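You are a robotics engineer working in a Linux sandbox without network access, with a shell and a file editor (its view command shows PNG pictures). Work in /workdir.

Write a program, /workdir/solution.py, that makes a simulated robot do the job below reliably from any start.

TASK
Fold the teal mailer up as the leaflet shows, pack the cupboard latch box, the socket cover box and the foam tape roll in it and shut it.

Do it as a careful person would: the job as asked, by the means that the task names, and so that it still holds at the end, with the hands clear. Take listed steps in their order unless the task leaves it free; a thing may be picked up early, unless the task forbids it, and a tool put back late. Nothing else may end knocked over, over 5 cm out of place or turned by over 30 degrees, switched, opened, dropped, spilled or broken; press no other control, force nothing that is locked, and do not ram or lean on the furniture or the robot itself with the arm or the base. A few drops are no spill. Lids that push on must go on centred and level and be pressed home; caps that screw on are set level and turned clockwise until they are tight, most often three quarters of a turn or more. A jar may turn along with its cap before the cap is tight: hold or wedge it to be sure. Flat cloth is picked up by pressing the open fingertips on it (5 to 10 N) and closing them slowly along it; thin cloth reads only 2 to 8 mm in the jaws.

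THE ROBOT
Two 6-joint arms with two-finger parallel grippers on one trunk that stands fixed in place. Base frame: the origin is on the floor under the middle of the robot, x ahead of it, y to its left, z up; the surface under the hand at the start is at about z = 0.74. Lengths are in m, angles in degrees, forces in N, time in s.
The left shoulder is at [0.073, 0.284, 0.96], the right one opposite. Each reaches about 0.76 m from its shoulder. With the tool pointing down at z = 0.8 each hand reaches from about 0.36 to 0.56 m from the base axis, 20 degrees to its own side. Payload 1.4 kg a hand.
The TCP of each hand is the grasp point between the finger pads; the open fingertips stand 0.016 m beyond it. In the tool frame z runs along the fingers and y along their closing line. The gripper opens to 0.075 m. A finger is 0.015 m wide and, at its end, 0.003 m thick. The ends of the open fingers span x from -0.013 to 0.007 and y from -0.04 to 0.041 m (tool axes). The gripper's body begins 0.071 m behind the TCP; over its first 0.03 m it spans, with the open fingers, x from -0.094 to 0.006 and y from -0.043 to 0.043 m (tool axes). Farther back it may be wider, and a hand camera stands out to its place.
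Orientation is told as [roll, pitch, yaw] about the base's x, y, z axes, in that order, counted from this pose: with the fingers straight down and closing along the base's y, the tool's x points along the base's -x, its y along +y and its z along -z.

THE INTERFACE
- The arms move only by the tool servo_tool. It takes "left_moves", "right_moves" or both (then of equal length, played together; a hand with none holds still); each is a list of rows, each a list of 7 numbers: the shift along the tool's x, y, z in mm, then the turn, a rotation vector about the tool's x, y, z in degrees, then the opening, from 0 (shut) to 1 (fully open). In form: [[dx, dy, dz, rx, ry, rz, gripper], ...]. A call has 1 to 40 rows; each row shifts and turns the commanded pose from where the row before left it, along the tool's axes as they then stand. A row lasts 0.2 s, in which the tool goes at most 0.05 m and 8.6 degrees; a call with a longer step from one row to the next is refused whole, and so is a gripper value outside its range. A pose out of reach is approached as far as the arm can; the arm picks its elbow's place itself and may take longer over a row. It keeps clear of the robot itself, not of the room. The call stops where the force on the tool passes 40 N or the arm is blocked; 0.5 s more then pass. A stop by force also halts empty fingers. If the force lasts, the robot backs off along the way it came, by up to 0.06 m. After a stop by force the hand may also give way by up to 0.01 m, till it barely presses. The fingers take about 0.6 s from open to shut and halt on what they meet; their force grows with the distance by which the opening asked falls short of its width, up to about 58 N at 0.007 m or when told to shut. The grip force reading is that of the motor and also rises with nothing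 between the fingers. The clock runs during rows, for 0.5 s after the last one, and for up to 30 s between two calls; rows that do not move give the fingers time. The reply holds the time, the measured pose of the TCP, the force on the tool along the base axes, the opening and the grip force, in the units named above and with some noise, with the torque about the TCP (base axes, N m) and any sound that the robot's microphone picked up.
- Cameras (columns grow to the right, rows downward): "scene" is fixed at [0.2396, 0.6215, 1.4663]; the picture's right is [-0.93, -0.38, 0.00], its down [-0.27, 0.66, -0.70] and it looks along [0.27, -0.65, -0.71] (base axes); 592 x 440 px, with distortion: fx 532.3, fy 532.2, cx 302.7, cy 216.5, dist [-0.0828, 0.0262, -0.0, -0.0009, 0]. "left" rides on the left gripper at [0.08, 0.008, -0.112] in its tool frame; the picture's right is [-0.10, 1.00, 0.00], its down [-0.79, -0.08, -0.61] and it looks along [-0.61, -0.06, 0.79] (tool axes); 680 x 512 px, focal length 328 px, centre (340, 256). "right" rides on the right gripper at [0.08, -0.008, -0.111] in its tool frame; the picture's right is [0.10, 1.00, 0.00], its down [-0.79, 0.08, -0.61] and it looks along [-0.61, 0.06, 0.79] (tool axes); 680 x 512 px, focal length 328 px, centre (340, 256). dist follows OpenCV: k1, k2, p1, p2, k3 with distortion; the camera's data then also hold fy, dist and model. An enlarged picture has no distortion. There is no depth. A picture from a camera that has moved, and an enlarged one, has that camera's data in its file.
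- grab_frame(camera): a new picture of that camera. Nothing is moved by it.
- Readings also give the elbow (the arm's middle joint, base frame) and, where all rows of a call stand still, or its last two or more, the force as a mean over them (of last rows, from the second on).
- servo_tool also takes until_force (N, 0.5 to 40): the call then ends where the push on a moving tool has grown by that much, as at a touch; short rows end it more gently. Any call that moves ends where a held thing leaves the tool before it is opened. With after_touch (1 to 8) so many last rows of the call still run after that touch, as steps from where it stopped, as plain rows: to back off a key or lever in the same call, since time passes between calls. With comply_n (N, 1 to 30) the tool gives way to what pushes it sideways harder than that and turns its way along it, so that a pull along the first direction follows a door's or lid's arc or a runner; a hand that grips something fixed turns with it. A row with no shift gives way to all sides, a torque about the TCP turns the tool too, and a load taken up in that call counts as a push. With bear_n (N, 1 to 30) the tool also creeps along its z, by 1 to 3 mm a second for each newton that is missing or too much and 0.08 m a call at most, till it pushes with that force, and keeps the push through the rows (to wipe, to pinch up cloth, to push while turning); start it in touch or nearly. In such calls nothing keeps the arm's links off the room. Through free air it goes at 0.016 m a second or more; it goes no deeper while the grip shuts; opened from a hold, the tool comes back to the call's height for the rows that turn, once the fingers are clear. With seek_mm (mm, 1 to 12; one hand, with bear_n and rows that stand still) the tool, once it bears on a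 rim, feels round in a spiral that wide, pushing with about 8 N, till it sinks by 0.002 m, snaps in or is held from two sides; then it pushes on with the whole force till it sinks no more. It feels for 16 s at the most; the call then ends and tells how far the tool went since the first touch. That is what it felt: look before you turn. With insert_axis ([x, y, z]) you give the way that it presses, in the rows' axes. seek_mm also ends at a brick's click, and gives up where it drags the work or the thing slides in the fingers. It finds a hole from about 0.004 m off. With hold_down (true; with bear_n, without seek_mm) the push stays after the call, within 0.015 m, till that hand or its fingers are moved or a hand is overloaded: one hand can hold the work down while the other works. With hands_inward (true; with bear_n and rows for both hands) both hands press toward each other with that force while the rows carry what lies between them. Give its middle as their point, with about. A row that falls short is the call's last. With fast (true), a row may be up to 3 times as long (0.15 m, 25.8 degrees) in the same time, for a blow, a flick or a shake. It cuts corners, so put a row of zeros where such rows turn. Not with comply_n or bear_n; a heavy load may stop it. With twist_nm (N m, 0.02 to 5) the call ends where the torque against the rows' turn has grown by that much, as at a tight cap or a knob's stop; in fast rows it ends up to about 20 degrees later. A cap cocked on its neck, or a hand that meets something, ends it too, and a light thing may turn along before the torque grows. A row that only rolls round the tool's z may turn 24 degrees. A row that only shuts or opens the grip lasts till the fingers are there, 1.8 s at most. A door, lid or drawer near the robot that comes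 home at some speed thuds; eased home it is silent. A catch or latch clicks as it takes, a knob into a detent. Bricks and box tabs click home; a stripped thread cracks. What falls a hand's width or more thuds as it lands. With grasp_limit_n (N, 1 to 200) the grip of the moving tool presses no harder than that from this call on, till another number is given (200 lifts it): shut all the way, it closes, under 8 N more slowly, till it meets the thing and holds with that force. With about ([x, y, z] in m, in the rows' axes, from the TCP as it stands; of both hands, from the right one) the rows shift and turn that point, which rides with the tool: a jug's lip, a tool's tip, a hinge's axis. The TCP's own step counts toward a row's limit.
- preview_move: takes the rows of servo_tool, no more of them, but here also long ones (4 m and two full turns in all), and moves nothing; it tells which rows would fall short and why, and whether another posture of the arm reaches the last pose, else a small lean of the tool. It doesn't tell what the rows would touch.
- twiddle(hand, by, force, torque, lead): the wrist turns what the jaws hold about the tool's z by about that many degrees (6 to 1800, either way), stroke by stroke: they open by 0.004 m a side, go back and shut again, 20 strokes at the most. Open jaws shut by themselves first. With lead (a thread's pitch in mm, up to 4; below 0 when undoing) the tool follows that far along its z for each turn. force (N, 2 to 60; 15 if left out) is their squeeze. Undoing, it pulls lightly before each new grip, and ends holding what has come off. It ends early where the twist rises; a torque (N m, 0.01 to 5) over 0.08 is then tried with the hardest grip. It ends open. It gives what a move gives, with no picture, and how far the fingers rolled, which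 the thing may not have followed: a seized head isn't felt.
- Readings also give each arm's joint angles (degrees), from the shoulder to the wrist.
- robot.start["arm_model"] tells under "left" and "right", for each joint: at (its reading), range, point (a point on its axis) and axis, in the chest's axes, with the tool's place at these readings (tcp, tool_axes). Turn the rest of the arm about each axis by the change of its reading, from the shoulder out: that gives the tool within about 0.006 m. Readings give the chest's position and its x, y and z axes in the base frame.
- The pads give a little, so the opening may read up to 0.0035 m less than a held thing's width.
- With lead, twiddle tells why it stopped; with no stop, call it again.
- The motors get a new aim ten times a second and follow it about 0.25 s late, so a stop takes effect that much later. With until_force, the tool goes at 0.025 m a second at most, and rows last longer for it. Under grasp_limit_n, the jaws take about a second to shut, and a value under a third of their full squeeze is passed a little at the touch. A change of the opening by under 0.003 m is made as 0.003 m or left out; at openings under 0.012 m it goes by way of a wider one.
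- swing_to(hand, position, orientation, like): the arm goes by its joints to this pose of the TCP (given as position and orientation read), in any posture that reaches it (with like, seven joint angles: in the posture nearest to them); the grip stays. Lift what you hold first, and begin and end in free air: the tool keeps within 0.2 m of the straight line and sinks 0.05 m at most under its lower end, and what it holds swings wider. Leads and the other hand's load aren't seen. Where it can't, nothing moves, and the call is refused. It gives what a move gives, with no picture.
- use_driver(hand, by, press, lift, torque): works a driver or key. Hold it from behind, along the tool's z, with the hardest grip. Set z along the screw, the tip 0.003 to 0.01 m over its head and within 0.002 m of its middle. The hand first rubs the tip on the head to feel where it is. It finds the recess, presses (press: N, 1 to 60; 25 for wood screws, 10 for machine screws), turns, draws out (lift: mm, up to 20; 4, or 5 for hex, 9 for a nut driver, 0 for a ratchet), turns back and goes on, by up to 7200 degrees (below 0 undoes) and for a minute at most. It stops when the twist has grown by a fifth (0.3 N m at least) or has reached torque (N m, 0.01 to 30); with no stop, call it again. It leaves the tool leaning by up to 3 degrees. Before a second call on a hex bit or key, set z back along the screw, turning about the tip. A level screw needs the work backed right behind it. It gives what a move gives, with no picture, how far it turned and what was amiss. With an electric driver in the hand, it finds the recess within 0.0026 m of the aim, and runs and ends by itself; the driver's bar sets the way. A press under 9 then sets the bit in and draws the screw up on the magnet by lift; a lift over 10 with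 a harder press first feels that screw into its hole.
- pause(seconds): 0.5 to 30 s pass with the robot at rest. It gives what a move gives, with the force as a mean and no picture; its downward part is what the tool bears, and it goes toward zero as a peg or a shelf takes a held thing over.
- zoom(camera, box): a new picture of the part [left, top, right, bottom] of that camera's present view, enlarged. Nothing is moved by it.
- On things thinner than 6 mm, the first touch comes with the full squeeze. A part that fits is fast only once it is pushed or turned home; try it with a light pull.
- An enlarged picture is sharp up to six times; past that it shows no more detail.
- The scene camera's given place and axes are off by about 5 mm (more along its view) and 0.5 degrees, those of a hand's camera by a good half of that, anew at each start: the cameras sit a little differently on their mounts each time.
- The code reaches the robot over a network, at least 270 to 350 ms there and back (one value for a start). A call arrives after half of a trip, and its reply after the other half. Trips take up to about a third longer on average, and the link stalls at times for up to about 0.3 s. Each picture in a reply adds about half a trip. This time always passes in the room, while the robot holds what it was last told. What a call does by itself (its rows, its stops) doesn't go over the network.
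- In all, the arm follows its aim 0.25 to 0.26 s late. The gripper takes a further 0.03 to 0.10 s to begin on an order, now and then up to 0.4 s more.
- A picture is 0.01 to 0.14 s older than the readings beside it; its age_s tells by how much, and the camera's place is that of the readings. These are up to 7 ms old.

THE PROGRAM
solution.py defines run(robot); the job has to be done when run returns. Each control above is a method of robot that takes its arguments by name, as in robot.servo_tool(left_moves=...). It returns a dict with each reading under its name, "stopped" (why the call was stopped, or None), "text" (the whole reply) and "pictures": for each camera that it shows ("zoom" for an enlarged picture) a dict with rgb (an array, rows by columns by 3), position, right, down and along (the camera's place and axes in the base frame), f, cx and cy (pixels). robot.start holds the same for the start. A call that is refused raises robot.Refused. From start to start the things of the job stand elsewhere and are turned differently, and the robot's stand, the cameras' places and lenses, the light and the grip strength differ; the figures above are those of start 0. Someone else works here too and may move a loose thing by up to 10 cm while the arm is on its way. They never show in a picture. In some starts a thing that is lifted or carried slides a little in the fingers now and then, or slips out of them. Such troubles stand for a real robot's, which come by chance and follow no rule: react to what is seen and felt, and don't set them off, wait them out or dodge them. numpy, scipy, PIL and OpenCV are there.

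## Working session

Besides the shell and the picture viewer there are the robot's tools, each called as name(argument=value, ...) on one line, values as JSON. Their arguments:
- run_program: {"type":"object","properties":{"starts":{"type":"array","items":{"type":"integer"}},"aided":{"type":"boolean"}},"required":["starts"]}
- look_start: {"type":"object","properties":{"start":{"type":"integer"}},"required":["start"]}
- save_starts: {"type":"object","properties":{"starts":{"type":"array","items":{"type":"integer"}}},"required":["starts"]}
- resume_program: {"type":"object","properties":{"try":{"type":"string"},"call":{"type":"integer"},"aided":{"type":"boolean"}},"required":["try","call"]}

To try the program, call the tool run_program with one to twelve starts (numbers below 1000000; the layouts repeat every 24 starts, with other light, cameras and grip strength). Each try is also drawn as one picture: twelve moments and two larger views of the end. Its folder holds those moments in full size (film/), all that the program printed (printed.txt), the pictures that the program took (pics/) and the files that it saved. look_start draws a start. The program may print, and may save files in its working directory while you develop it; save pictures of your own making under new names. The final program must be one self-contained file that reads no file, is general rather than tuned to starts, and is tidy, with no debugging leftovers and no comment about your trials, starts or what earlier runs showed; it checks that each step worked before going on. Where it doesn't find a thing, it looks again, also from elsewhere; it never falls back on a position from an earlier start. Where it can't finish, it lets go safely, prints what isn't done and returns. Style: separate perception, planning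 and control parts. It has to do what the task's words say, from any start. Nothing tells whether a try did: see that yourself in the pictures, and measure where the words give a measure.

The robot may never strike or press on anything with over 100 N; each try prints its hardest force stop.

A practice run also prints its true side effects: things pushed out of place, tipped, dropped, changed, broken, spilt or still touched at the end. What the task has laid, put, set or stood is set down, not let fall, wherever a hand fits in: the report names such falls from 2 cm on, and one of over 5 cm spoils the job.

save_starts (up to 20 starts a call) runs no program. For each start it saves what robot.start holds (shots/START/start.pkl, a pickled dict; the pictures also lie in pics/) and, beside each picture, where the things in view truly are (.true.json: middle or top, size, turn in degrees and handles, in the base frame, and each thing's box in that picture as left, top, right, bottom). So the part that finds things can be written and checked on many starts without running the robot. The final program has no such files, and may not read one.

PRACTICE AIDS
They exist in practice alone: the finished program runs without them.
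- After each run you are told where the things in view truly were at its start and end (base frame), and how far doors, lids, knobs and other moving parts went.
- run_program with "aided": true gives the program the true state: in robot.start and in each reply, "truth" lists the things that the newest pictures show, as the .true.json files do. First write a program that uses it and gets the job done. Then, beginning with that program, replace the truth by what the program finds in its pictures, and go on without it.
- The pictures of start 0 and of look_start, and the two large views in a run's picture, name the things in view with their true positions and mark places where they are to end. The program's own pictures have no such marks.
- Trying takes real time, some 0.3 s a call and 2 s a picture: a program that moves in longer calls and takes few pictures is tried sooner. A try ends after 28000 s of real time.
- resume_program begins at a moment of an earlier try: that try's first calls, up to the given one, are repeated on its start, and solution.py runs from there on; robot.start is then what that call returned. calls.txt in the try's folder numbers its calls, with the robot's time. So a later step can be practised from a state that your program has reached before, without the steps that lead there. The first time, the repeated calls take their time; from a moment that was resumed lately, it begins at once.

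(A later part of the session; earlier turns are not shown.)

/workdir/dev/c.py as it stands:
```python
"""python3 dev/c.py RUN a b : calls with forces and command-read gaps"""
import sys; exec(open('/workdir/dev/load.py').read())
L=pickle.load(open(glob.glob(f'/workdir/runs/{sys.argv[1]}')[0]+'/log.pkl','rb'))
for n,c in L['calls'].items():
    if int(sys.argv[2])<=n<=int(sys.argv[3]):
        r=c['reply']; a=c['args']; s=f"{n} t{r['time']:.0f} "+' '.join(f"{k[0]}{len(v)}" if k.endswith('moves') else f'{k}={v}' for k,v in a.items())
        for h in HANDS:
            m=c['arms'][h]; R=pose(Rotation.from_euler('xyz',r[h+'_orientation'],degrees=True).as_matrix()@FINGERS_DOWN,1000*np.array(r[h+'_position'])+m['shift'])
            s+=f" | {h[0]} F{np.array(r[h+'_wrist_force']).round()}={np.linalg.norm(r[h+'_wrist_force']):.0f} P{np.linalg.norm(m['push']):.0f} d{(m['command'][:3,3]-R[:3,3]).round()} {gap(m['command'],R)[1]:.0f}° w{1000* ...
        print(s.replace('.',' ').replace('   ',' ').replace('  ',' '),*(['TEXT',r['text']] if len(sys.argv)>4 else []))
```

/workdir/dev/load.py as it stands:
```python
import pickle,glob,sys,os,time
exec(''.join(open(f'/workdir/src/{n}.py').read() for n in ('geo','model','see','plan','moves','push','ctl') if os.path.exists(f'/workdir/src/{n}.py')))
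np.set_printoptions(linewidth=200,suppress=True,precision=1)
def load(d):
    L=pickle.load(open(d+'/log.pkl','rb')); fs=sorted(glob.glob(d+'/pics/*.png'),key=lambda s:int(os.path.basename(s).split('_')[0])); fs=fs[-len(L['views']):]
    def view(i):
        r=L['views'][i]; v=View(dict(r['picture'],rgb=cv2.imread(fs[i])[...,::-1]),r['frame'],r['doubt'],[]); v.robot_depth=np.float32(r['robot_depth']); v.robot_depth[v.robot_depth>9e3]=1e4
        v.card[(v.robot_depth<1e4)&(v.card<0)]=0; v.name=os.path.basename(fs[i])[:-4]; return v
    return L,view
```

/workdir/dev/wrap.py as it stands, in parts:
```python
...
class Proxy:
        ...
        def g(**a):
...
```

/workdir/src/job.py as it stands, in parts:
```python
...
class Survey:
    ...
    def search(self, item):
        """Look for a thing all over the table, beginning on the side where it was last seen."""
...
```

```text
truly, at the start (base frame, m): teal mailer middle [0.379, -0.05, 0.741], turned -86.0 degrees; cupboard latch box middle [0.507, 0.376, 0.749], turned -176.0 degrees; teal mailer inside top [0.382, -0.049, 0.743], turned -86.0 degrees; socket cover box middle [0.301, -0.363, 0.748], turned 26.0 degrees; foam tape roll middle [0.462, -0.394, 0.748], turned 134.0 degrees; teal mailer left front ear middle [0.281, 0.057, 0.741], turned to -0.0 degrees (shut 90.0, open 0.0); teal mailer right inner wall middle [0.394, -0.258, 0.741], turned to 0.0 degrees (shut 90.0, open 0.0); teal mailer right wall top middle [0.391, -0.219, 0.741], turned to 0.0 degrees (shut 90.0, open 0.0); teal mailer left outer wall middle [0.369, 0.08, 0.741], turned to -0.0 degrees (shut 90.0, open 0.0); teal mailer right front ear middle [0.298, -0.17, 0.741], turned to -0.0 degrees (shut 90.0, open 0.0); teal mailer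 right outer wall middle [0.388, -0.179, 0.741], turned to -0.0 degrees (shut 90.0, open 0.0); teal mailer left wall top middle [0.366, 0.12, 0.741], turned to 0.0 degrees (shut 90.0, open 0.0); teal mailer front wall middle [0.289, -0.056, 0.741], turned to -0.0 degrees (shut 90.0, open 0.0); teal mailer left inner wall middle [0.363, 0.159, 0.741], turned to 0.0 degrees (shut 90.0, open 0.0); teal mailer right back ear middle [0.476, -0.157, 0.741], turned to 0.0 degrees (shut 90.0, open 0.0); teal mailer left back ear middle [0.459, 0.071, 0.741], turned to 0.0 degrees (shut 90.0, open 0.0)
truly, at the end (base frame, m): teal mailer middle [0.402, 0.002, 0.741], turned -90.0 degrees; socket cover box middle [0.401, 0.002, 0.769], turned 88.0 degrees; foam tape roll middle [0.407, 0.001, 0.786], turned -146.0 degrees; teal mailer right wall top middle [0.402, -0.088, 0.815], turned to 79.8 degrees (shut 90.0, open 0.0); teal mailer left wall top middle [0.401, 0.093, 0.815], turned to 88.8 degrees (shut 90.0, open 0.0); teal mailer right front ear middle [0.372, -0.088, 0.777], turned to 89.5 degrees (shut 90.0, open 0.0); teal mailer right outer wall middle [0.402, -0.091, 0.778], turned to 89.7 degrees (shut 90.0, open 0.0); teal mailer left front ear middle [0.371, 0.092, 0.777], turned to 90.0 degrees (shut 90.0, open 0.0); teal mailer left outer wall middle [0.401, 0.096, 0.778], turned to 89.7 degrees (shut 90.0, open 0.0); teal mailer right inner wall middle [0.402, -0.084, 0.78], turned to 99.6 degrees (shut 90.0, open 0.0); teal mailer right lid wing middle [0.403, -0.075, 0.787], turned to 99.2 degrees (shut 90.0, open 0.0); teal mailer left lid wing middle [0.403, 0.081, 0.787], turned to 98.3 degrees (shut 90.0, open 0.0); teal mailer right back ear middle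 [0.431, -0.088, 0.776], turned to 89.5 degrees (shut 90.0, open 0.0); teal mailer lid middle [0.402, 0.002, 0.814], turned to 89.6 degrees (shut 90.0, open 0.0); teal mailer tuck flap middle [0.35, 0.002, 0.78], turned to 90.1 degrees (shut 90.0, open 0.0); teal mailer front wall middle [0.347, 0.002, 0.778], turned to 89.3 degrees (shut 90.0, open 0.0)
truly, parts that move: teal mailer left front ear turns from 90 (shut) to 0 (open) degrees: -0 at the start, -18.6 to 166.1 on the way, 90 at the end; teal mailer right inner wall turns from 90 (shut) to 0 (open) degrees: 0 at the start, 0 to 110.5 on the way, 99.6 at the end; teal mailer right wall top turns from 90 (shut) to 0 (open) degrees: 0 at the start, 0 to 86.9 on the way, 79.8 at the end; teal mailer left outer wall turns from 90 (shut) to 0 (open) degrees: -0 at the start, -0 to 90.3 on the way, 89.7 at the end; teal mailer right front ear turns from 90 (shut) to 0 (open) degrees: -0 at the start, -18.6 to 163.6 on the way, 89.5 at the end; teal mailer right outer wall turns from 90 (shut) to 0 (open) degrees: -0 at the start, -0 to 90 on the way, 89.7 at the end; teal mailer left wall top turns from 90 (shut) to 0 (open) degrees: 0 at the start, -0.1 to 90.1 on the way, 88.8 at the end; teal mailer front wall turns from 90 (shut) to 0 (open) degrees: -0 at the start, -0 to 144.9 on the way, 89.3 at the end
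945 TROUBLE 558 stopped in row 11 (right hand): the force on the tool passed its limit at 41 N
1021 TROUBLE 619 the socket cover box is out of reach
1386 DONE

start 36: the program ran to its end; ended at 1587 s after 964 calls; force stops 1, the hardest at 40 N; side effects: none; picture: runs/070_start36/film.png
truly, at the start (base frame, m): teal mailer middle [0.43, -0.122, 0.741], turned -81.0 degrees; cupboard latch box middle [0.514, 0.366, 0.749], turned -165.0 degrees; teal mailer inside top [0.434, -0.121, 0.743], turned -81.0 degrees; socket cover box middle [0.459, -0.463, 0.748], turned 156.0 degrees; foam tape roll middle [0.6, -0.406, 0.748], turned 82.0 degrees; teal mailer left front ear middle [0.323, -0.023, 0.741], turned to -0.0 degrees (shut 90.0, open 0.0); teal mailer left wall top middle [0.402, 0.046, 0.741], turned to 0.0 degrees (shut 90.0, open 0.0); teal mailer left outer wall middle [0.409, 0.007, 0.741], turned to -0.0 degrees (shut 90.0, open 0.0); teal mailer left inner wall middle [0.396, 0.085, 0.741], turned to 0.0 degrees (shut 90.0, open 0.0); teal mailer front wall middle [0.341, -0.136, 0.741], turned to -0.0 degrees (shut 90.0, open 0.0); teal mailer right front ear middle [0.36, -0.248, 0.741], turned to -0.0 degrees (shut 90.0, open 0.0); teal mailer left back ear middle [0.499, 0.005, 0.741], turned to 0.0 degrees (shut 90.0, open 0.0); teal mailer right outer wall middle [0.451, -0.25, 0.741], turned to -0.0 degrees (shut 90.0, open 0.0); teal mailer right wall top middle [0.457, -0.289, 0.741], turned to 0.0 degrees (shut 90.0, open 0.0); teal mailer right inner wall middle [0.464, -0.328, 0.741], turned to 0.0 degrees (shut 90.0, open 0.0); teal mailer back wall middle [0.519, -0.107, 0.741], turned to -0.0 degrees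 (shut 90.0, open 0.0)
truly, at the end (base frame, m): teal mailer middle [0.41, 0.009, 0.741], turned -88.0 degrees; cupboard latch box middle [0.41, 0.009, 0.752], turned 90.0 degrees; socket cover box middle [0.411, 0.008, 0.769], turned -90.0 degrees; foam tape roll middle [0.414, 0.009, 0.786], turned -168.0 degrees; teal mailer left wall top middle [0.407, 0.099, 0.814], turned to 91.3 degrees (shut 90.0, open 0.0); teal mailer right wall top middle [0.413, -0.081, 0.815], turned to 82.1 degrees (shut 90.0, open 0.0); teal mailer left front ear middle [0.377, 0.098, 0.777], turned to 90.0 degrees (shut 90.0, open 0.0); teal mailer left outer wall middle [0.407, 0.102, 0.778], turned to 89.6 degrees (shut 90.0, open 0.0); teal mailer left inner wall middle [0.407, 0.095, 0.778], turned to 88.1 degrees (shut 90.0, open 0.0); teal mailer right front ear middle [0.383, -0.082, 0.777], turned to 89.5 degrees (shut 90.0, open 0.0); teal mailer left lid wing middle [0.41, 0.087, 0.786], turned to 98.1 degrees (shut 90.0, open 0.0); teal mailer right outer wall middle [0.413, -0.085, 0.778], turned to 89.7 degrees (shut 90.0, open 0.0); teal mailer right inner wall middle [0.413, -0.078, 0.78], turned to 97.3 degrees (shut 90.0, open 0.0); teal mailer right lid wing middle [0.415, -0.069, 0.786], turned to 98.9 degrees (shut 90.0, open 0.0); teal mailer right back ear middle [0.443, -0.08, 0.776], turned to 89.5 degrees (shut 90.0, open 0.0); teal mailer lid middle [0.411, 0.009, 0.812], turned to 91.4 degrees (shut 90.0, open 0.0)
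truly, parts that move: teal mailer left front ear turns from 90 (shut) to 0 (open) degrees: -0 at the start, -16.5 to 162.4 on the way, 90 at the end; teal mailer left wall top turns from 90 (shut) to 0 (open) degrees: 0 at the start, 0 to 92.5 on the way, 91.3 at the end; teal mailer left outer wall turns from 90 (shut) to 0 (open) degrees: -0 at the start, -0 to 90.3 on the way, 89.6 at the end; teal mailer left inner wall turns from 90 (shut) to 0 (open) degrees: 0 at the start, 0 to 113 on the way, 88.1 at the end; teal mailer front wall turns from 90 (shut) to 0 (open) degrees: -0 at the start, -0 to 144.1 on the way, 89.5 at the end; teal mailer right front ear turns from 90 (shut) to 0 (open) degrees: -0 at the start, -16.5 to 163.7 on the way, 89.5 at the end; teal mailer left back ear turns from 90 (shut) to 0 (open) degrees: 0 at the start, -19.5 to 163.6 on the way, 89.6 at the end; teal mailer right outer wall turns from 90 (shut) to 0 (open) degrees: -0 at the start, -1.9 to 90.3 on the way, 89.7 at the end
1043 TROUBLE 613 stopped in row 1 (left hand): the force on the tool passed its limit at 40 N
1586 DONE

start 38: the program ran to its end; ended at 1344 s after 811 calls; force stops 0; side effects: none; picture: runs/070_start38/film.png
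truly, at the start (base frame, m): teal mailer middle [0.277, -0.155, 0.741], turned -106.0 degrees; cupboard latch box middle [0.423, 0.257, 0.749], turned 126.0 degrees; teal mailer inside top [0.281, -0.156, 0.743], turned -106.0 degrees; socket cover box middle [0.523, -0.365, 0.748], turned -102.0 degrees; foam tape roll middle [0.561, -0.473, 0.748], turned -120.0 degrees; teal mailer left front ear middle [0.223, -0.021, 0.741], turned to -0.0 degrees (shut 90.0, open 0.0); teal mailer left outer wall middle [0.313, -0.031, 0.741], turned to -0.0 degrees (shut 90.0, open 0.0); teal mailer left wall top middle [0.324, 0.008, 0.741], turned to 0.0 degrees (shut 90.0, open 0.0); teal mailer left inner wall middle [0.335, 0.045, 0.741], turned to 0.0 degrees (shut 90.0, open 0.0); teal mailer right inner wall middle [0.218, -0.356, 0.741], turned to 0.0 degrees (shut 90.0, open 0.0); teal mailer right back ear middle [0.33, -0.29, 0.741], turned to 0.0 degrees (shut 90.0, open 0.0); teal mailer right wall top middle [0.229, -0.318, 0.741], turned to 0.0 degrees (shut 90.0, open 0.0); teal mailer front wall middle [0.19, -0.13, 0.741], turned to -0.0 degrees (shut 90.0, open 0.0); teal mailer right outer wall middle [0.24, -0.28, 0.741], turned to -0.0 degrees (shut 90.0, open 0.0); teal mailer left back ear middle [0.394, -0.071, 0.741], turned to 0.0 degrees (shut 90.0, open 0.0); teal mailer right lid wing middle [0.418, -0.31, 0.741], turned to 0.0 degrees (shut 90.0, open 0.0)
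truly, at the end (base frame, m): teal mailer middle [0.399, -0.003, 0.741], turned -87.0 degrees; cupboard latch box middle [0.398, -0.002, 0.752], turned 91.0 degrees; socket cover box middle [0.398, 0.001, 0.769], turned -90.0 degrees; foam tape roll middle [0.4, -0.004, 0.786], turned -119.0 degrees; teal mailer left wall top middle [0.394, 0.087, 0.814], turned to 91.1 degrees (shut 90.0, open 0.0); teal mailer right wall top middle [0.403, -0.093, 0.815], turned to 89.2 degrees (shut 90.0, open 0.0); teal mailer right front ear middle [0.373, -0.095, 0.777], turned to 89.5 degrees (shut 90.0, open 0.0); teal mailer left outer wall middle [0.394, 0.09, 0.778], turned to 89.7 degrees (shut 90.0, open 0.0); teal mailer left front ear middle [0.364, 0.085, 0.777], turned to 90.0 degrees (shut 90.0, open 0.0); teal mailer right outer wall middle [0.403, -0.097, 0.778], turned to 89.6 degrees (shut 90.0, open 0.0); teal mailer right inner wall middle [0.403, -0.09, 0.779], turned to 90.2 degrees (shut 90.0, open 0.0); teal mailer left lid wing middle [0.397, 0.075, 0.786], turned to 98.4 degrees (shut 90.0, open 0.0); teal mailer right lid wing middle [0.405, -0.081, 0.786], turned to 98.0 degrees (shut 90.0, open 0.0); teal mailer lid middle [0.399, -0.003, 0.812], turned to 91.4 degrees (shut 90.0, open 0.0); teal mailer front wall middle [0.344, -0.006, 0.778], turned to 89.4 degrees (shut 90.0, open 0.0); teal mailer tuck flap middle [0.347, -0.006, 0.777], turned to 88.2 degrees (shut 90.0, open 0.0)
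truly, parts that move: teal mailer left front ear turns from 90 (shut) to 0 (open) degrees: -0 at the start, -14.3 to 165.5 on the way, 90 at the end; teal mailer left outer wall turns from 90 (shut) to 0 (open) degrees: -0 at the start, -0 to 90.4 on the way, 89.7 at the end; teal mailer left wall top turns from 90 (shut) to 0 (open) degrees: 0 at the start, -0.1 to 92 on the way, 91.1 at the end; teal mailer left inner wall turns from 90 (shut) to 0 (open) degrees: 0 at the start, 0 to 110.8 on the way, 88.3 at the end; teal mailer right inner wall turns from 90 (shut) to 0 (open) degrees: 0 at the start, -0.1 to 109.6 on the way, 90.2 at the end; teal mailer right back ear turns from 90 (shut) to 0 (open) degrees: 0 at the start, -17.9 to 169.7 on the way, 89.5 at the end; teal mailer right wall top turns from 90 (shut) to 0 (open) degrees: 0 at the start, 0 to 90.3 on the way, 89.2 at the end; teal mailer front wall turns from 90 (shut) to 0 (open) degrees: -0 at the start, -0 to 143.3 on the way, 89.4 at the end
1344 DONE

start 41: the program ran to its end; ended at 1378 s after 848 calls; force stops 1, the hardest at 40 N; side effects: none; picture: runs/070_start41/film.png
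truly, at the start (base frame, m): teal mailer middle [0.455, -0.011, 0.741], turned 125.0 degrees; cupboard latch box middle [0.441, 0.298, 0.749], turned -16.0 degrees; teal mailer inside top [0.452, -0.013, 0.743], turned 125.0 degrees; socket cover box middle [0.23, -0.325, 0.748], turned -100.0 degrees; foam tape roll middle [0.525, -0.406, 0.748], turned 116.0 degrees; teal mailer tuck flap middle [0.238, -0.162, 0.741], turned to -0.0 degrees (shut 90.0, open 0.0); teal mailer lid middle [0.308, -0.113, 0.741], turned to -0.0 degrees (shut 90.0, open 0.0); teal mailer left lid wing middle [0.37, -0.202, 0.741], turned to 0.0 degrees (shut 90.0, open 0.0); teal mailer back wall middle [0.381, -0.062, 0.741], turned to -0.0 degrees (shut 90.0, open 0.0); teal mailer right lid wing middle [0.246, -0.023, 0.741], turned to 0.0 degrees (shut 90.0, open 0.0); teal mailer left back ear middle [0.447, -0.155, 0.741], turned to 0.0 degrees (shut 90.0, open 0.0); teal mailer right back ear middle [0.317, 0.032, 0.741], turned to 0.0 degrees (shut 90.0, open 0.0); teal mailer left outer wall middle [0.529, -0.117, 0.741], turned to -0.0 degrees (shut 90.0, open 0.0); teal mailer right inner wall middle [0.336, 0.161, 0.741], turned to 0.0 degrees (shut 90.0, open 0.0); teal mailer left wall top middle [0.552, -0.15, 0.741], turned to 0.0 degrees (shut 90.0, open 0.0); teal mailer right outer wall middle [0.381, 0.096, 0.741], turned to -0.0 degrees (shut 90.0, open 0.0)
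truly, at the end (base frame, m): teal mailer middle [0.397, 0.005, 0.741], turned -89.0 degrees; socket cover box middle [0.396, 0.009, 0.769], turned -90.0 degrees; foam tape roll middle [0.396, 0.008, 0.786], turned -153.0 degrees; teal mailer left wall top middle [0.395, 0.095, 0.815], turned to 83.4 degrees (shut 90.0, open 0.0); teal mailer right wall top middle [0.399, -0.085, 0.815], turned to 88.5 degrees (shut 90.0, open 0.0); teal mailer left outer wall middle [0.395, 0.099, 0.778], turned to 89.7 degrees (shut 90.0, open 0.0); teal mailer left front ear middle [0.365, 0.094, 0.777], turned to 90.0 degrees (shut 90.0, open 0.0); teal mailer left inner wall middle [0.395, 0.091, 0.779], turned to 96.0 degrees (shut 90.0, open 0.0); teal mailer left lid wing middle [0.396, 0.084, 0.788], turned to 97.2 degrees (shut 90.0, open 0.0); teal mailer right front ear middle [0.368, -0.086, 0.777], turned to 89.5 degrees (shut 90.0, open 0.0); teal mailer right outer wall middle [0.399, -0.088, 0.778], turned to 89.6 degrees (shut 90.0, open 0.0); teal mailer right inner wall middle [0.399, -0.081, 0.779], turned to 90.9 degrees (shut 90.0, open 0.0); teal mailer right lid wing middle [0.399, -0.074, 0.788], turned to 95.7 degrees (shut 90.0, open 0.0); teal mailer right back ear middle [0.428, -0.084, 0.776], turned to 89.5 degrees (shut 90.0, open 0.0); teal mailer lid middle [0.397, 0.005, 0.815], turned to 88.2 degrees (shut 90.0, open 0.0); teal mailer tuck flap middle [0.345, 0.004, 0.783], turned to 91.4 degrees (shut 90.0, open 0.0)
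truly, parts that move: teal mailer tuck flap turns from 90 (shut) to 0 (open) degrees: -0 at the start, -1.4 to 114.4 on the way, 91.4 at the end; teal mailer lid turns from 90 (shut) to 0 (open) degrees: -0 at the start, -13 to 88.3 on the way, 88.2 at the end; teal mailer left lid wing turns from 90 (shut) to 0 (open) degrees: 0 at the start, 0 to 166.4 on the way, 97.2 at the end; teal mailer back wall turns from 90 (shut) to 0 (open) degrees: -0 at the start, -0 to 142.7 on the way, 91 at the end; teal mailer right lid wing turns from 90 (shut) to 0 (open) degrees: 0 at the start, 0 to 170.2 on the way, 95.7 at the end; teal mailer left back ear turns from 90 (shut) to 0 (open) degrees: 0 at the start, -13.5 to 165.8 on the way, 90 at the end; teal mailer right back ear turns from 90 (shut) to 0 (open) degrees: 0 at the start, -13.5 to 157.3 on the way, 89.5 at the end; teal mailer left outer wall turns from 90 (shut) to 0 (open) degrees: -0 at the start, -0 to 90.4 on the way, 89.7 at the end
351 TROUBLE 223 stopped in row 16 (right hand): the force on the tool passed its limit at 40 N
1378 DONE

start 42: the program ran to its end; ended at 1358 s after 855 calls; force stops 3, the hardest at 40 N; side effects: none; picture: runs/070_start42/film.png
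truly, at the start (base frame, m): teal mailer middle [0.444, -0.109, 0.741], turned -37.0 degrees; cupboard latch box middle [0.356, 0.271, 0.749], turned 126.0 degrees; teal mailer inside top [0.446, -0.105, 0.743], turned -37.0 degrees; socket cover box middle [0.597, -0.399, 0.748], turned -68.0 degrees; foam tape roll middle [0.366, -0.325, 0.748], turned 133.0 degrees; teal mailer left inner wall middle [0.277, 0.018, 0.741], turned to 0.0 degrees (shut 90.0, open 0.0); teal mailer left wall top middle [0.308, -0.006, 0.741], turned to 0.0 degrees (shut 90.0, open 0.0); teal mailer left outer wall middle [0.34, -0.03, 0.741], turned to -0.0 degrees (shut 90.0, open 0.0); teal mailer left back ear middle [0.406, 0.031, 0.741], turned to 0.0 degrees (shut 90.0, open 0.0); teal mailer left front ear middle [0.299, -0.111, 0.741], turned to -0.0 degrees (shut 90.0, open 0.0); teal mailer front wall middle [0.389, -0.18, 0.741], turned to 0.0 degrees (shut 90.0, open 0.0); teal mailer right front ear middle [0.481, -0.248, 0.741], turned to -0.0 degrees (shut 90.0, open 0.0); teal mailer left lid wing middle [0.464, 0.1, 0.741], turned to 0.0 degrees (shut 90.0, open 0.0); teal mailer back wall middle [0.498, -0.036, 0.741], turned to -0.0 degrees (shut 90.0, open 0.0); teal mailer right outer wall middle [0.547, -0.187, 0.741], turned to -0.0 degrees (shut 90.0, open 0.0); teal mailer right wall top middle [0.579, -0.211, 0.741], turned to 0.0 degrees (shut 90.0, open 0.0)
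truly, at the end (base frame, m): teal mailer middle [0.408, 0.007, 0.741], turned -89.0 degrees; cupboard latch box middle [0.412, 0.002, 0.752], turned 88.0 degrees; socket cover box middle [0.408, 0.01, 0.769], turned 90.0 degrees; foam tape roll middle [0.409, 0.006, 0.786], turned -167.0 degrees; teal mailer left wall top middle [0.406, 0.097, 0.814], turned to 91.0 degrees (shut 90.0, open 0.0); teal mailer right wall top middle [0.41, -0.083, 0.814], turned to 91.2 degrees (shut 90.0, open 0.0); teal mailer left front ear middle [0.376, 0.096, 0.777], turned to 90.0 degrees (shut 90.0, open 0.0); teal mailer left outer wall middle [0.406, 0.1, 0.778], turned to 89.7 degrees (shut 90.0, open 0.0); teal mailer left lid wing middle [0.406, 0.084, 0.789], turned to 99.2 degrees (shut 90.0, open 0.0); teal mailer right front ear middle [0.379, -0.084, 0.777], turned to 89.5 degrees (shut 90.0, open 0.0); teal mailer right outer wall middle [0.41, -0.087, 0.778], turned to 89.6 degrees (shut 90.0, open 0.0); teal mailer right inner wall middle [0.41, -0.08, 0.778], turned to 88.3 degrees (shut 90.0, open 0.0); teal mailer right lid wing middle [0.41, -0.071, 0.789], turned to 99.3 degrees (shut 90.0, open 0.0); teal mailer lid middle [0.408, 0.007, 0.816], turned to 87.5 degrees (shut 90.0, open 0.0); teal mailer tuck flap middle [0.356, 0.006, 0.784], turned to 92.2 degrees (shut 90.0, open 0.0); teal mailer front wall middle [0.353, 0.006, 0.778], turned to 89.4 degrees (shut 90.0, open 0.0)
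truly, parts that move: teal mailer left inner wall turns from 90 (shut) to 0 (open) degrees: 0 at the start, -0.2 to 110.2 on the way, 88.4 at the end; teal mailer left wall top turns from 90 (shut) to 0 (open) degrees: 0 at the start, -0.3 to 92.3 on the way, 91 at the end; teal mailer left outer wall turns from 90 (shut) to 0 (open) degrees: -0 at the start, -0 to 90.3 on the way, 89.7 at the end; teal mailer left back ear turns from 90 (shut) to 0 (open) degrees: 0 at the start, -14 to 164.1 on the way, 90.1 at the end; teal mailer left front ear turns from 90 (shut) to 0 (open) degrees: -0 at the start, -13.8 to 166.1 on the way, 90 at the end; teal mailer front wall turns from 90 (shut) to 0 (open) degrees: 0 at the start, 0 to 143.1 on the way, 89.4 at the end; teal mailer right front ear turns from 90 (shut) to 0 (open) degrees: -0 at the start, -13.8 to 163.2 on the way, 89.5 at the end; teal mailer left lid wing turns from 90 (shut) to 0 (open) degrees: 0 at the start, 0 to 167.1 on the way, 99.2 at the end
328 TROUBLE 217 stopped in row 10 (left hand): the force on the tool passed its limit at 40 N
951 TROUBLE 576 stopped in row 10 (right hand): the force on the tool passed its limit at 40 N
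998 TROUBLE 611 stopped in row 1 (right hand): the force on the tool passed its limit at 40 N
1358 DONE

start 44: the program ran to its end; ended at 722 s after 339 calls; force stops 0; side effects: none; picture: runs/070_start44/film.png
truly, at the start (base frame, m): teal mailer middle [0.362, -0.197, 0.741], turned -69.0 degrees; cupboard latch box middle [0.358, 0.239, 0.749], turned -91.0 degrees; teal mailer inside top [0.365, -0.196, 0.743], turned -69.0 degrees; socket cover box middle [0.318, -0.466, 0.748], turned -160.0 degrees; foam tape roll middle [0.447, -0.497, 0.748], turned -101.0 degrees; teal mailer left inner wall middle [0.288, -0.002, 0.741], turned to 0.0 degrees (shut 90.0, open 0.0); teal mailer left wall top middle [0.302, -0.038, 0.741], turned to 0.0 degrees (shut 90.0, open 0.0); teal mailer left outer wall middle [0.316, -0.076, 0.741], turned to -0.0 degrees (shut 90.0, open 0.0); teal mailer right front ear middle [0.319, -0.335, 0.741], turned to -0.0 degrees (shut 90.0, open 0.0); teal mailer left front ear middle [0.238, -0.122, 0.741], turned to -0.0 degrees (shut 90.0, open 0.0); teal mailer right wall top middle [0.422, -0.356, 0.741], turned to 0.0 degrees (shut 90.0, open 0.0); teal mailer left back ear middle [0.405, -0.059, 0.741], turned to 0.0 degrees (shut 90.0, open 0.0); teal mailer right inner wall middle [0.436, -0.393, 0.741], turned to 0.0 degrees (shut 90.0, open 0.0); teal mailer right outer wall middle [0.408, -0.319, 0.741], turned to -0.0 degrees (shut 90.0, open 0.0); teal mailer front wall middle [0.277, -0.229, 0.741], turned to -0.0 degrees (shut 90.0, open 0.0); teal mailer left lid wing middle [0.49, -0.032, 0.741], turned to 0.0 degrees (shut 90.0, open 0.0)
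truly, at the end (base frame, m): teal mailer middle [0.41, -0.063, 0.79], turned 4.0 degrees; cupboard latch box middle [0.388, 0.444, 0.749], turned 178.0 degrees; socket cover box middle [0.318, -0.466, 0.748], turned -160.0 degrees; foam tape roll middle [0.447, -0.497, 0.748], turned -101.0 degrees; teal mailer left front ear middle [0.296, -0.069, 0.86], turned to -0.8 degrees (shut 90.0, open 0.0); teal mailer front wall middle [0.41, -0.059, 0.86], turned to 79.8 degrees (shut 90.0, open 0.0); teal mailer left outer wall middle [0.281, -0.073, 0.79], turned to 0.0 degrees (shut 90.0, open 0.0); teal mailer left wall top middle [0.241, -0.076, 0.79], turned to -0.1 degrees (shut 90.0, open 0.0); teal mailer left inner wall middle [0.202, -0.079, 0.79], turned to -0.0 degrees (shut 90.0, open 0.0); teal mailer left back ear middle [0.292, -0.013, 0.742], turned to 0.3 degrees (shut 90.0, open 0.0); teal mailer back wall middle [0.406, -0.002, 0.742], turned to 62.9 degrees (shut 90.0, open 0.0); teal mailer left lid wing middle [0.29, 0.077, 0.742], turned to 0.9 degrees (shut 90.0, open 0.0); teal mailer tuck flap middle [0.392, 0.171, 0.742], turned to 0.1 degrees (shut 90.0, open 0.0); teal mailer right front ear middle [0.524, -0.051, 0.86], turned to -0.8 degrees (shut 90.0, open 0.0); teal mailer lid middle [0.399, 0.086, 0.742], turned to 0.3 degrees (shut 90.0, open 0.0); teal mailer right outer wall middle [0.54, -0.053, 0.79], turned to 0.1 degrees (shut 90.0, open 0.0)
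truly, parts that move: teal mailer left inner wall turns from 90 (shut) to 0 (open) degrees: 0 at the start, 0 to 0 on the way, -0 at the end; teal mailer left wall top turns from 90 (shut) to 0 (open) degrees: 0 at the start, -0.1 to 0 on the way, -0.1 at the end; teal mailer left outer wall turns from 90 (shut) to 0 (open) degrees: -0 at the start, -0.2 to -0 on the way, 0 at the end; teal mailer right front ear turns from 90 (shut) to 0 (open) degrees: -0 at the start, -0.9 to 0.1 on the way, -0.8 at the end; teal mailer left front ear turns from 90 (shut) to 0 (open) degrees: -0 at the start, -0.9 to -0 on the way, -0.8 at the end; teal mailer right wall top turns from 90 (shut) to 0 (open) degrees: 0 at the start, 0 to 0 on the way, -0 at the end; teal mailer left back ear turns from 90 (shut) to 0 (open) degrees: 0 at the start, 0 to 0.4 on the way, 0.3 at the end; teal mailer right inner wall turns from 90 (shut) to 0 (open) degrees: 0 at the start, 0 to 0 on the way, -0 at the end
495 TROUBLE 273 the mailer is not to be made out
561 TROUBLE 293 the mailer is not to be made out
614 TROUBLE 307 the mailer is not to be made out
670 TROUBLE 325 the mailer is not to be made out
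722 TROUBLE 339 the mailer is not to be made out
722 FAILED in 6

start 46: the program ran to its end; ended at 1240 s after 775 calls; force stops 0; side effects: none; picture: runs/070_start46/film.png
truly, at the start (base frame, m): teal mailer middle [0.428, -0.055, 0.741], turned -47.0 degrees; cupboard latch box middle [0.392, 0.286, 0.749], turned 95.0 degrees; teal mailer inside top [0.43, -0.052, 0.743], turned -47.0 degrees; socket cover box middle [0.444, -0.342, 0.748], turned -27.0 degrees; foam tape roll middle [0.332, -0.235, 0.748], turned 61.0 degrees; teal mailer left wall top middle [0.311, 0.068, 0.741], turned to 0.0 degrees (shut 90.0, open 0.0); teal mailer left inner wall middle [0.284, 0.097, 0.741], turned to 0.0 degrees (shut 90.0, open 0.0); teal mailer left outer wall middle [0.338, 0.039, 0.741], turned to -0.0 degrees (shut 90.0, open 0.0); teal mailer left back ear middle [0.414, 0.089, 0.741], turned to 0.0 degrees (shut 90.0, open 0.0); teal mailer left front ear middle [0.284, -0.033, 0.741], turned to -0.0 degrees (shut 90.0, open 0.0); teal mailer left lid wing middle [0.482, 0.147, 0.741], turned to 0.0 degrees (shut 90.0, open 0.0); teal mailer back wall middle [0.493, 0.008, 0.741], turned to -0.0 degrees (shut 90.0, open 0.0); teal mailer front wall middle [0.362, -0.117, 0.741], turned to 0.0 degrees (shut 90.0, open 0.0); teal mailer right front ear middle [0.441, -0.199, 0.741], turned to -0.0 degrees (shut 90.0, open 0.0); teal mailer lid middle [0.558, 0.069, 0.741], turned to -0.0 degrees (shut 90.0, open 0.0); teal mailer right outer wall middle [0.517, -0.149, 0.741], turned to -0.0 degrees (shut 90.0, open 0.0)
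truly, at the end (base frame, m): teal mailer middle [0.401, -0.004, 0.741], turned -89.0 degrees; socket cover box middle [0.401, -0.006, 0.769], turned 90.0 degrees; foam tape roll middle [0.402, -0.004, 0.786], turned 151.0 degrees; teal mailer right wall top middle [0.403, -0.095, 0.815], turned to 82.5 degrees (shut 90.0, open 0.0); teal mailer left wall top middle [0.4, 0.086, 0.815], turned to 87.9 degrees (shut 90.0, open 0.0); teal mailer right front ear middle [0.373, -0.095, 0.777], turned to 89.5 degrees (shut 90.0, open 0.0); teal mailer right outer wall middle [0.403, -0.098, 0.778], turned to 89.7 degrees (shut 90.0, open 0.0); teal mailer right inner wall middle [0.403, -0.091, 0.779], turned to 96.9 degrees (shut 90.0, open 0.0); teal mailer left front ear middle [0.369, 0.085, 0.777], turned to 90.0 degrees (shut 90.0, open 0.0); teal mailer left outer wall middle [0.4, 0.089, 0.778], turned to 89.7 degrees (shut 90.0, open 0.0); teal mailer right lid wing middle [0.404, -0.083, 0.788], turned to 98.2 degrees (shut 90.0, open 0.0); teal mailer left lid wing middle [0.401, 0.075, 0.787], turned to 95.8 degrees (shut 90.0, open 0.0); teal mailer lid middle [0.402, -0.004, 0.814], turned to 89.2 degrees (shut 90.0, open 0.0); teal mailer tuck flap middle [0.35, -0.005, 0.781], turned to 90.5 degrees (shut 90.0, open 0.0); teal mailer front wall middle [0.347, -0.005, 0.778], turned to 89.3 degrees (shut 90.0, open 0.0); teal mailer back wall middle [0.455, -0.003, 0.778], turned to 91.0 degrees (shut 90.0, open 0.0)
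truly, parts that move: teal mailer left wall top turns from 90 (shut) to 0 (open) degrees: 0 at the start, -0.1 to 88.5 on the way, 87.9 at the end; teal mailer left inner wall turns from 90 (shut) to 0 (open) degrees: 0 at the start, -0.1 to 110.7 on the way, 91.5 at the end; teal mailer left outer wall turns from 90 (shut) to 0 (open) degrees: -0 at the start, -0 to 90.3 on the way, 89.7 at the end; teal mailer left back ear turns from 90 (shut) to 0 (open) degrees: 0 at the start, -9.4 to 160.8 on the way, 90.1 at the end; teal mailer left front ear turns from 90 (shut) to 0 (open) degrees: -0 at the start, -11 to 166.1 on the way, 90 at the end; teal mailer left lid wing turns from 90 (shut) to 0 (open) degrees: 0 at the start, 0 to 163.8 on the way, 95.8 at the end; teal mailer back wall turns from 90 (shut) to 0 (open) degrees: -0 at the start, -0 to 140.8 on the way, 91 at the end; teal mailer front wall turns from 90 (shut) to 0 (open) degrees: 0 at the start, 0 to 141.8 on the way, 89.3 at the end
1240 DONE
```

```bash
cd /workdir; cat > /tmp/side.py <<'E'
import sys,re,glob
for d in sorted(glob.glob(f'runs/{sys.argv[1]}_start*'),key=lambda s:int(s.split('start')[1])):
    L=open(d+'/log.txt').read().split('\n'); on=False
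    for l in L:
        if '== 9' in l or '== 10' in l: on=True; print(f"\ns{d.split('start')[1]} {'L' if '== 9' in l else 'R'}:",end=' '); first=True; continue
        if '== 11' in l: on=False
        if not on: continue
        m=re.search(r'peek v\d+ n(\d+) w=(\S+) P=(\d+) tip=\[.*?\] (.*)',l)
        if m:
            v=dict(x.split('=') for x in m[4].split()); g=lambda k:next((v[x][:-2] for x in v if x[1:]==k),'?')
            if first: print(f"f{v.get('front','?')[:2]} b{v.get('back','?')[:2]}",end=' '); first=False
            print(f"[{m[2].split('/')[1]}P{m[3]} T{g('T')}]",end='')
        elif 'click' in l: print(' CLICK' +('(view)' if 'HEARD' in l else ''),end=' ')
        elif 'TROUBLE' in l: print(' TR'+l.split('TROUBLE')[1][:4],end=' ')
E
python3 /tmp/side.py 070 | cut -c1-330
```

```text
s25 L: f84 b82 [7P0 T69][3P26 T76] CLICK 
s25 R: f88 b88 [7P0 T86][26P0 T86][6P0 T71][3P26 T79][12P26 T90][3P26 T90][12P26 T90][3P26 T91][12P26 T91][12P0 T91][3P28 T91][3P28 T91][14P28 T91][14P0 T91][3P26 T91][12P26 T90][3P26 T91][12P26 T91][3P26 T92][12P26 T91][12P0 T91][3P28 T92][3P28 T92][14P28 T91][14P0 T91][3P26 T92][12P26 T92][3P26 T92][12P26 T92][3P26 T93][12P26 
s26 L:  TR 481 f85 b81 [7P0 T68][3P26 T69][12P26 T68][3P26 T73] CLICK 
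s26 R: f88 b88 [7P0 T70][21P0 T69][6P0 T68][3P26 T74] CLICK  TR 577 
s30 L: f86 b84 [7P0 T73][22P0 T69][6P0 T68] CLICK 
s30 R: f88 b88 [7P0 T68][20P0 T78] CLICK 
s33 L: f84 b82 [7P0 T69][3P26 T70] TR 501 [12P26 T69][3P26 T69][12P26 T69][3P26 T71] CLICK 
s33 R: f88 b88 [7P0 T72][22P0 T76][6P0 T73] CLICK 
s34 L: f85 b82 [7P0 T67][3P26 T72] CLICK 
s34 R: f88 b? [7P0 T84][26P0 T80][6P0 T69] CLICK  TR 558 
s36 L: f85 b84 [7P0 T72][24P0 T69][6P0 T67][3P26 T70] CLICK  TR 613 
s36 R: f88 b88 [7P0 T75][24P0 T78] CLICK 
s38 L: f85 b83 [7P0 T68][19P0 T69][6P0 T69] CLICK 
s38 R: f? b88 [7P0 T68][20P0 T77][6P0 T78] CLICK 
s41 L: f85 b82 [7P0 T68] CLICK 
s41 R: f88 b? [7P0 T92][27P0 T86][6P0 T69] CLICK 
s42 L: f85 b82 [7P0 T69][3P26 T75] CLICK 
s42 R: f88 b88 [7P0 T91][28P0 T90][6P0 T69] TR 576 [7P0 T76][3P26 T77] CLICK  TR 611 
s46 L: f84 b81 [7P0 T69][3P26 T72] CLICK 
s46 R: f88 b? [7P0 T82][25P0 T78][6P0 T73] CLICK 
```

```bash
cd /workdir && sed -n '/== 11/,$p' runs/070_start26/log.txt | cut -c1-170 | head -24; echo; sed -n '/== 4/,$p' runs/070_start44/log.txt | cut -c1-170 | head -30
```

```text
962 == 11 pack the things
966   lag 594 l at [-47.  51. 104.] short by [ 7. -3.  7.]
970   anchor 597 l True [4.5 3.4] -> [1.2 0.4] False
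974   anchor 600 r True [3.6 3.1] -> [1.4 0.5] False
977 sight v126 cupboa True [413. 488.] 0 err [-3.  4.] -2 z 0.749
980 sight v127 cupboa True [416. 488.] 2 err [-0.  4.] 1 z 0.749
985   grip left 47.7
992 look#45 n616 l3 1.3s [401.  -2.   0.] 
1007 sight v131 cupboa False [401.  -2.] 90 err [2. 2.] 0 z 0.752
1034 sight v137 cupboa False [ 508. -452.] 110 err [ 109. -448.] 20 z 0.752
1075 TROUBLE 671 the cupboard latch box is out of reach
1078 look#46 n676 l3 0.3s [397.  -0.   1.] 
1086 sight v150 cupboa False [397.  -0.] 91 err [-2.  4.] 1 z 0.752
1127 TROUBLE 706 the cupboard latch box is out of reach
1130 look#47 n711 l3 0.3s [397.  -0.   1.] 
1139 sight v163 cupboa False [397.  -0.] 91 err [-2.  4.] 1 z 0.752
1180 TROUBLE 741 the cupboard latch box is out of reach
1183 look#48 n746 l3 0.3s [397.  -1.   1.] 
1192 sight v176 cupboa False [397.  -1.] 91 err [-2.  3.] 1 z 0.752
1233 TROUBLE 776 could not pack the cupboard latch box
1236 look#49 n781 l3 0.3s [397.  -0.   1.] 
1236 TROUBLE 781 the cupboard latch box is out of reach
1236 FAILED in 11 

237 == 4 raise the front wall
245 look#5 n156 l1 0.0s [393. -44.  83.] 
253   lag 160 l at [12. 25.  2.] short by [-6. -8.  6.]
255 look#6 n163 r1 0.1s [394. -44.  83.] 
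268 look#7 n171 r2 0.2s [395. -45.  84.] front=10
271   lag 173 l at [13. 28.  2.] short by [-6. -8.  6.]
296 look#8 n184 r2 0.2s [395. -45.  84.] front=76
298 CK 5 185
298 == 5 raise the back wall
308 look#9 n193 r2 0.1s [396. -43.  84.] 
316   grip right 2.4
324 look#10 n203 r2 0.1s [407. -32.  92.] 
327 look#11 n207 r2 0.1s [407. -31.  92.] 
337 look#12 n214 l1 0.0s [401. -31.  92.]  ERR x=-5
361 look#13 n225 l3 1.8s [402. -33.  92.] back=-0 lid=8 ERR x=-4
411 look#14 n244 l3 2.6s [406. -30.  92.] back=60 lid=-1 flap=-1
414 CK 6 245
414 == 6 set both walls upright
439   lag 257 l at [-1. 10. 19.] short by [-26. -10.  23.]
477   preview 270 left hand would fall short: row 3, 4, 5, 6, 7, 8, 14 (row 3: the arm would meet the other arm; short by 0.004 m and 1.0 degrees; another posture of th
477 TROUBLE 270 the left arm would meet the robot or a joint's end
495 TROUBLE 273 the mailer is not to be made out
561 TROUBLE 293 the mailer is not to be made out
614 TROUBLE 307 the mailer is not to be made out
670 TROUBLE 325 the mailer is not to be made out
722 TROUBLE 339 the mailer is not to be made out
722 FAILED in 6 
```

```bash
cd /workdir && python3 dev/c.py 070_start44 244 272 | cut -c1-200; cat dev/m.py; ls runs/070_start44/film runs/070_start44/pics | head -40; sed -n 244,272p runs/070_start44/calls.txt | tr '\n' ';'
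```

```text
245 t414 seconds=0 5 | l F[1 0 0 ]=1 P0 d[ 2 0 -4 ] 0° w0 | r F[ 0 -0 19 ]=19 P20 d[-46 -46 -51 ] 14° w0
247 t420 l23 | l F[-5 -2 3 ]=7 P0 d[-0 -2 -1 ] 0° w0 | r F[ 1 -0 19 ]=19 P20 d[-46 -46 -51 ] 14° w0
249 t424 r13 | l F[-1 -1 1 ]=2 P0 d[-0 -1 -1 ] 0° w0 | r F[ 3 1 -2 ]=3 P0 d[ 0 -1 0 ] 0° w0
251 t428 r10 | l F[-1 -0 1 ]=1 P0 d[-0 -1 -1 ] 0° w0 | r F[-4 4 2 ]=6 P0 d[ 1 -3 -4 ] 0° w0
253 t430 l3 r3 | l F[2 2 2 ]=3 P0 d[-1 -1 -3 ] 0° w0 | r F[ 4 -2 -2 ]=5 P0 d[ 2 -0 0 ] 1° w0
255 t434 l12 r12 | l F[-7 3 6 ]=9 P4 d[-1 -4 -6 ] 1° w0 | r F[ 4 -2 -2 ]=5 P4 d[-2 2 -8 ] 1° w0
257 t439 l19 r19 | l F[-1 10 11 ]=15 P13 d[-11 -0 -40 ] 7° w0 | r F[-2 0 2 ]=3 P0 d[-1 -1 -2 ] 0° w0
258 t448 seconds=8 | l F[-3 10 15 ]=19 P13 d[-11 -0 -40 ] 7° w0 | r F[-1 -1 0 ]=1 P0 d[-1 -1 -2 ] 0° w0
260 t452 l15 r15 | l F[-2 -0 1 ]=2 P0 d[-1 1 -2 ] 0° w0 | r F[-4 4 3 ]=6 P0 d[ 0 -2 -3 ] 0° w0
265 t462 l7 | l F[ 6 0 -2 ]=6 P0 d[-0 1 0 ] 1° w0 | r F[-2 2 0 ]=2 P0 d[ 0 -2 -3 ] 0° w0
268 t477 l27 | l F[ 7 -15 1 ]=17 P0 d[ 2 2 -3 ] 1° w0 | r F[-2 1 1 ]=3 P0 d[-0 -2 -3 ] 0° w0
272 t495 l30 | l F[-5 -0 -0 ]=5 P0 d[ 2 -1 -1 ] 0° w0 | r F[-2 1 0 ]=2 P0 d[-0 -2 -3 ] 0° w0
"""montage: python3 dev/m.py RUN cols scale name..."""
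import sys,glob,os
from PIL import Image,ImageDraw
run=sys.argv[1]
run=sorted(glob.glob('runs/*'),key=lambda s:int(os.path.basename(s).split('_')[0]))[-1] if run=='-' else glob.glob(f'runs/{run}*')[0]
cols=int(sys.argv[2]); sc=float(sys.argv[3])
fs=[]
for n in sys.argv[4:]:
    if ':' in n:
        a,b=n.split(':'); al=sorted(glob.glob(f'{run}/pics/*.png'),key=lambda s:int(os.path.basename(s).split('_')[0])); fs+=al[int(a) if a else None:int(b) if b else None]
    elif n.isdigit(): fs+=sorted(glob.glob(f'{run}/pics/{int(n):03d}_*.png'))
    else: fs+=sorted(glob.glob(f'{run}/{n}'))
ims=[Image.open(f).convert('RGB') for f in fs]
w=int(max(i.width for i in ims)*sc); h=int(max(i.height for i in ims)*sc)
out=Image.new('RGB',(w*cols,h*((len(ims)+cols-1)//cols)))
for k,(f,i) in enumerate(zip(fs,ims)):
    i=i.resize((int(i.width*sc),int(i.height*sc)),Image.LANCZOS).point(lambda v:int(255*(v/255)**0.75)); ImageDraw.Draw(i).text((3,3),os.path.basename(f)[:-4],fill='yellow'); out.paste(i,(w*(k%cols),h*(k//cols)))
out.save('dev/a.png'); print(run,len(fs))
runs/070_start44/film:
00_0s.png
01_25s.png
02_52s.png
03_93s.png
04_121s.png
05_169s.png
06_221s.png
07_313s.png
08_392s.png
09_544s.png
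10_642s.png
11_722s.png

runs/070_start44/pics:
000_left.json
000_left.png
000_right.json
000_right.png
000_scene.json
000_scene.png
006_scene.json
006_scene.png
012_scene.json
012_scene.png
013_left.json
013_left.png
014_right.json
014_right.png
018_left.json
018_left.png
021_left.json
021_left.png
025_left.json
025_left.png
028_left.json
028_left.png
032_left.json
032_left.png
035_left.json
244 411.4 s grab_frame;245 414.1 s pause;246 414.8 s preview_move;247 420.4 s servo_tool;248 420.8 s preview_move;249 424.4 s servo_tool;250 424.8 s preview_move;251 427.7 s servo_tool;252 428.1 s preview_move;253 429.7 s servo_tool;254 430.2 s preview_move;255 433.5 s servo_tool;256 434.0 s preview_move;257 438.8 s servo_tool;258 447.7 s pause;259 448.1 s preview_move;260 452.3 s servo_tool;261 452.7 s grab_frame;262 453.3 s zoom;263 453.9 s grab_frame;264 459.9 s preview_move;265 462.1 s servo_tool;266 462.6 s grab_frame;267 470.6 s preview_move;268 476.9 s servo_tool;269 477.3 s grab_frame;270 487.6 s preview_move;271 488.1 s preview_move;272 495.1 s servo_tool;
```

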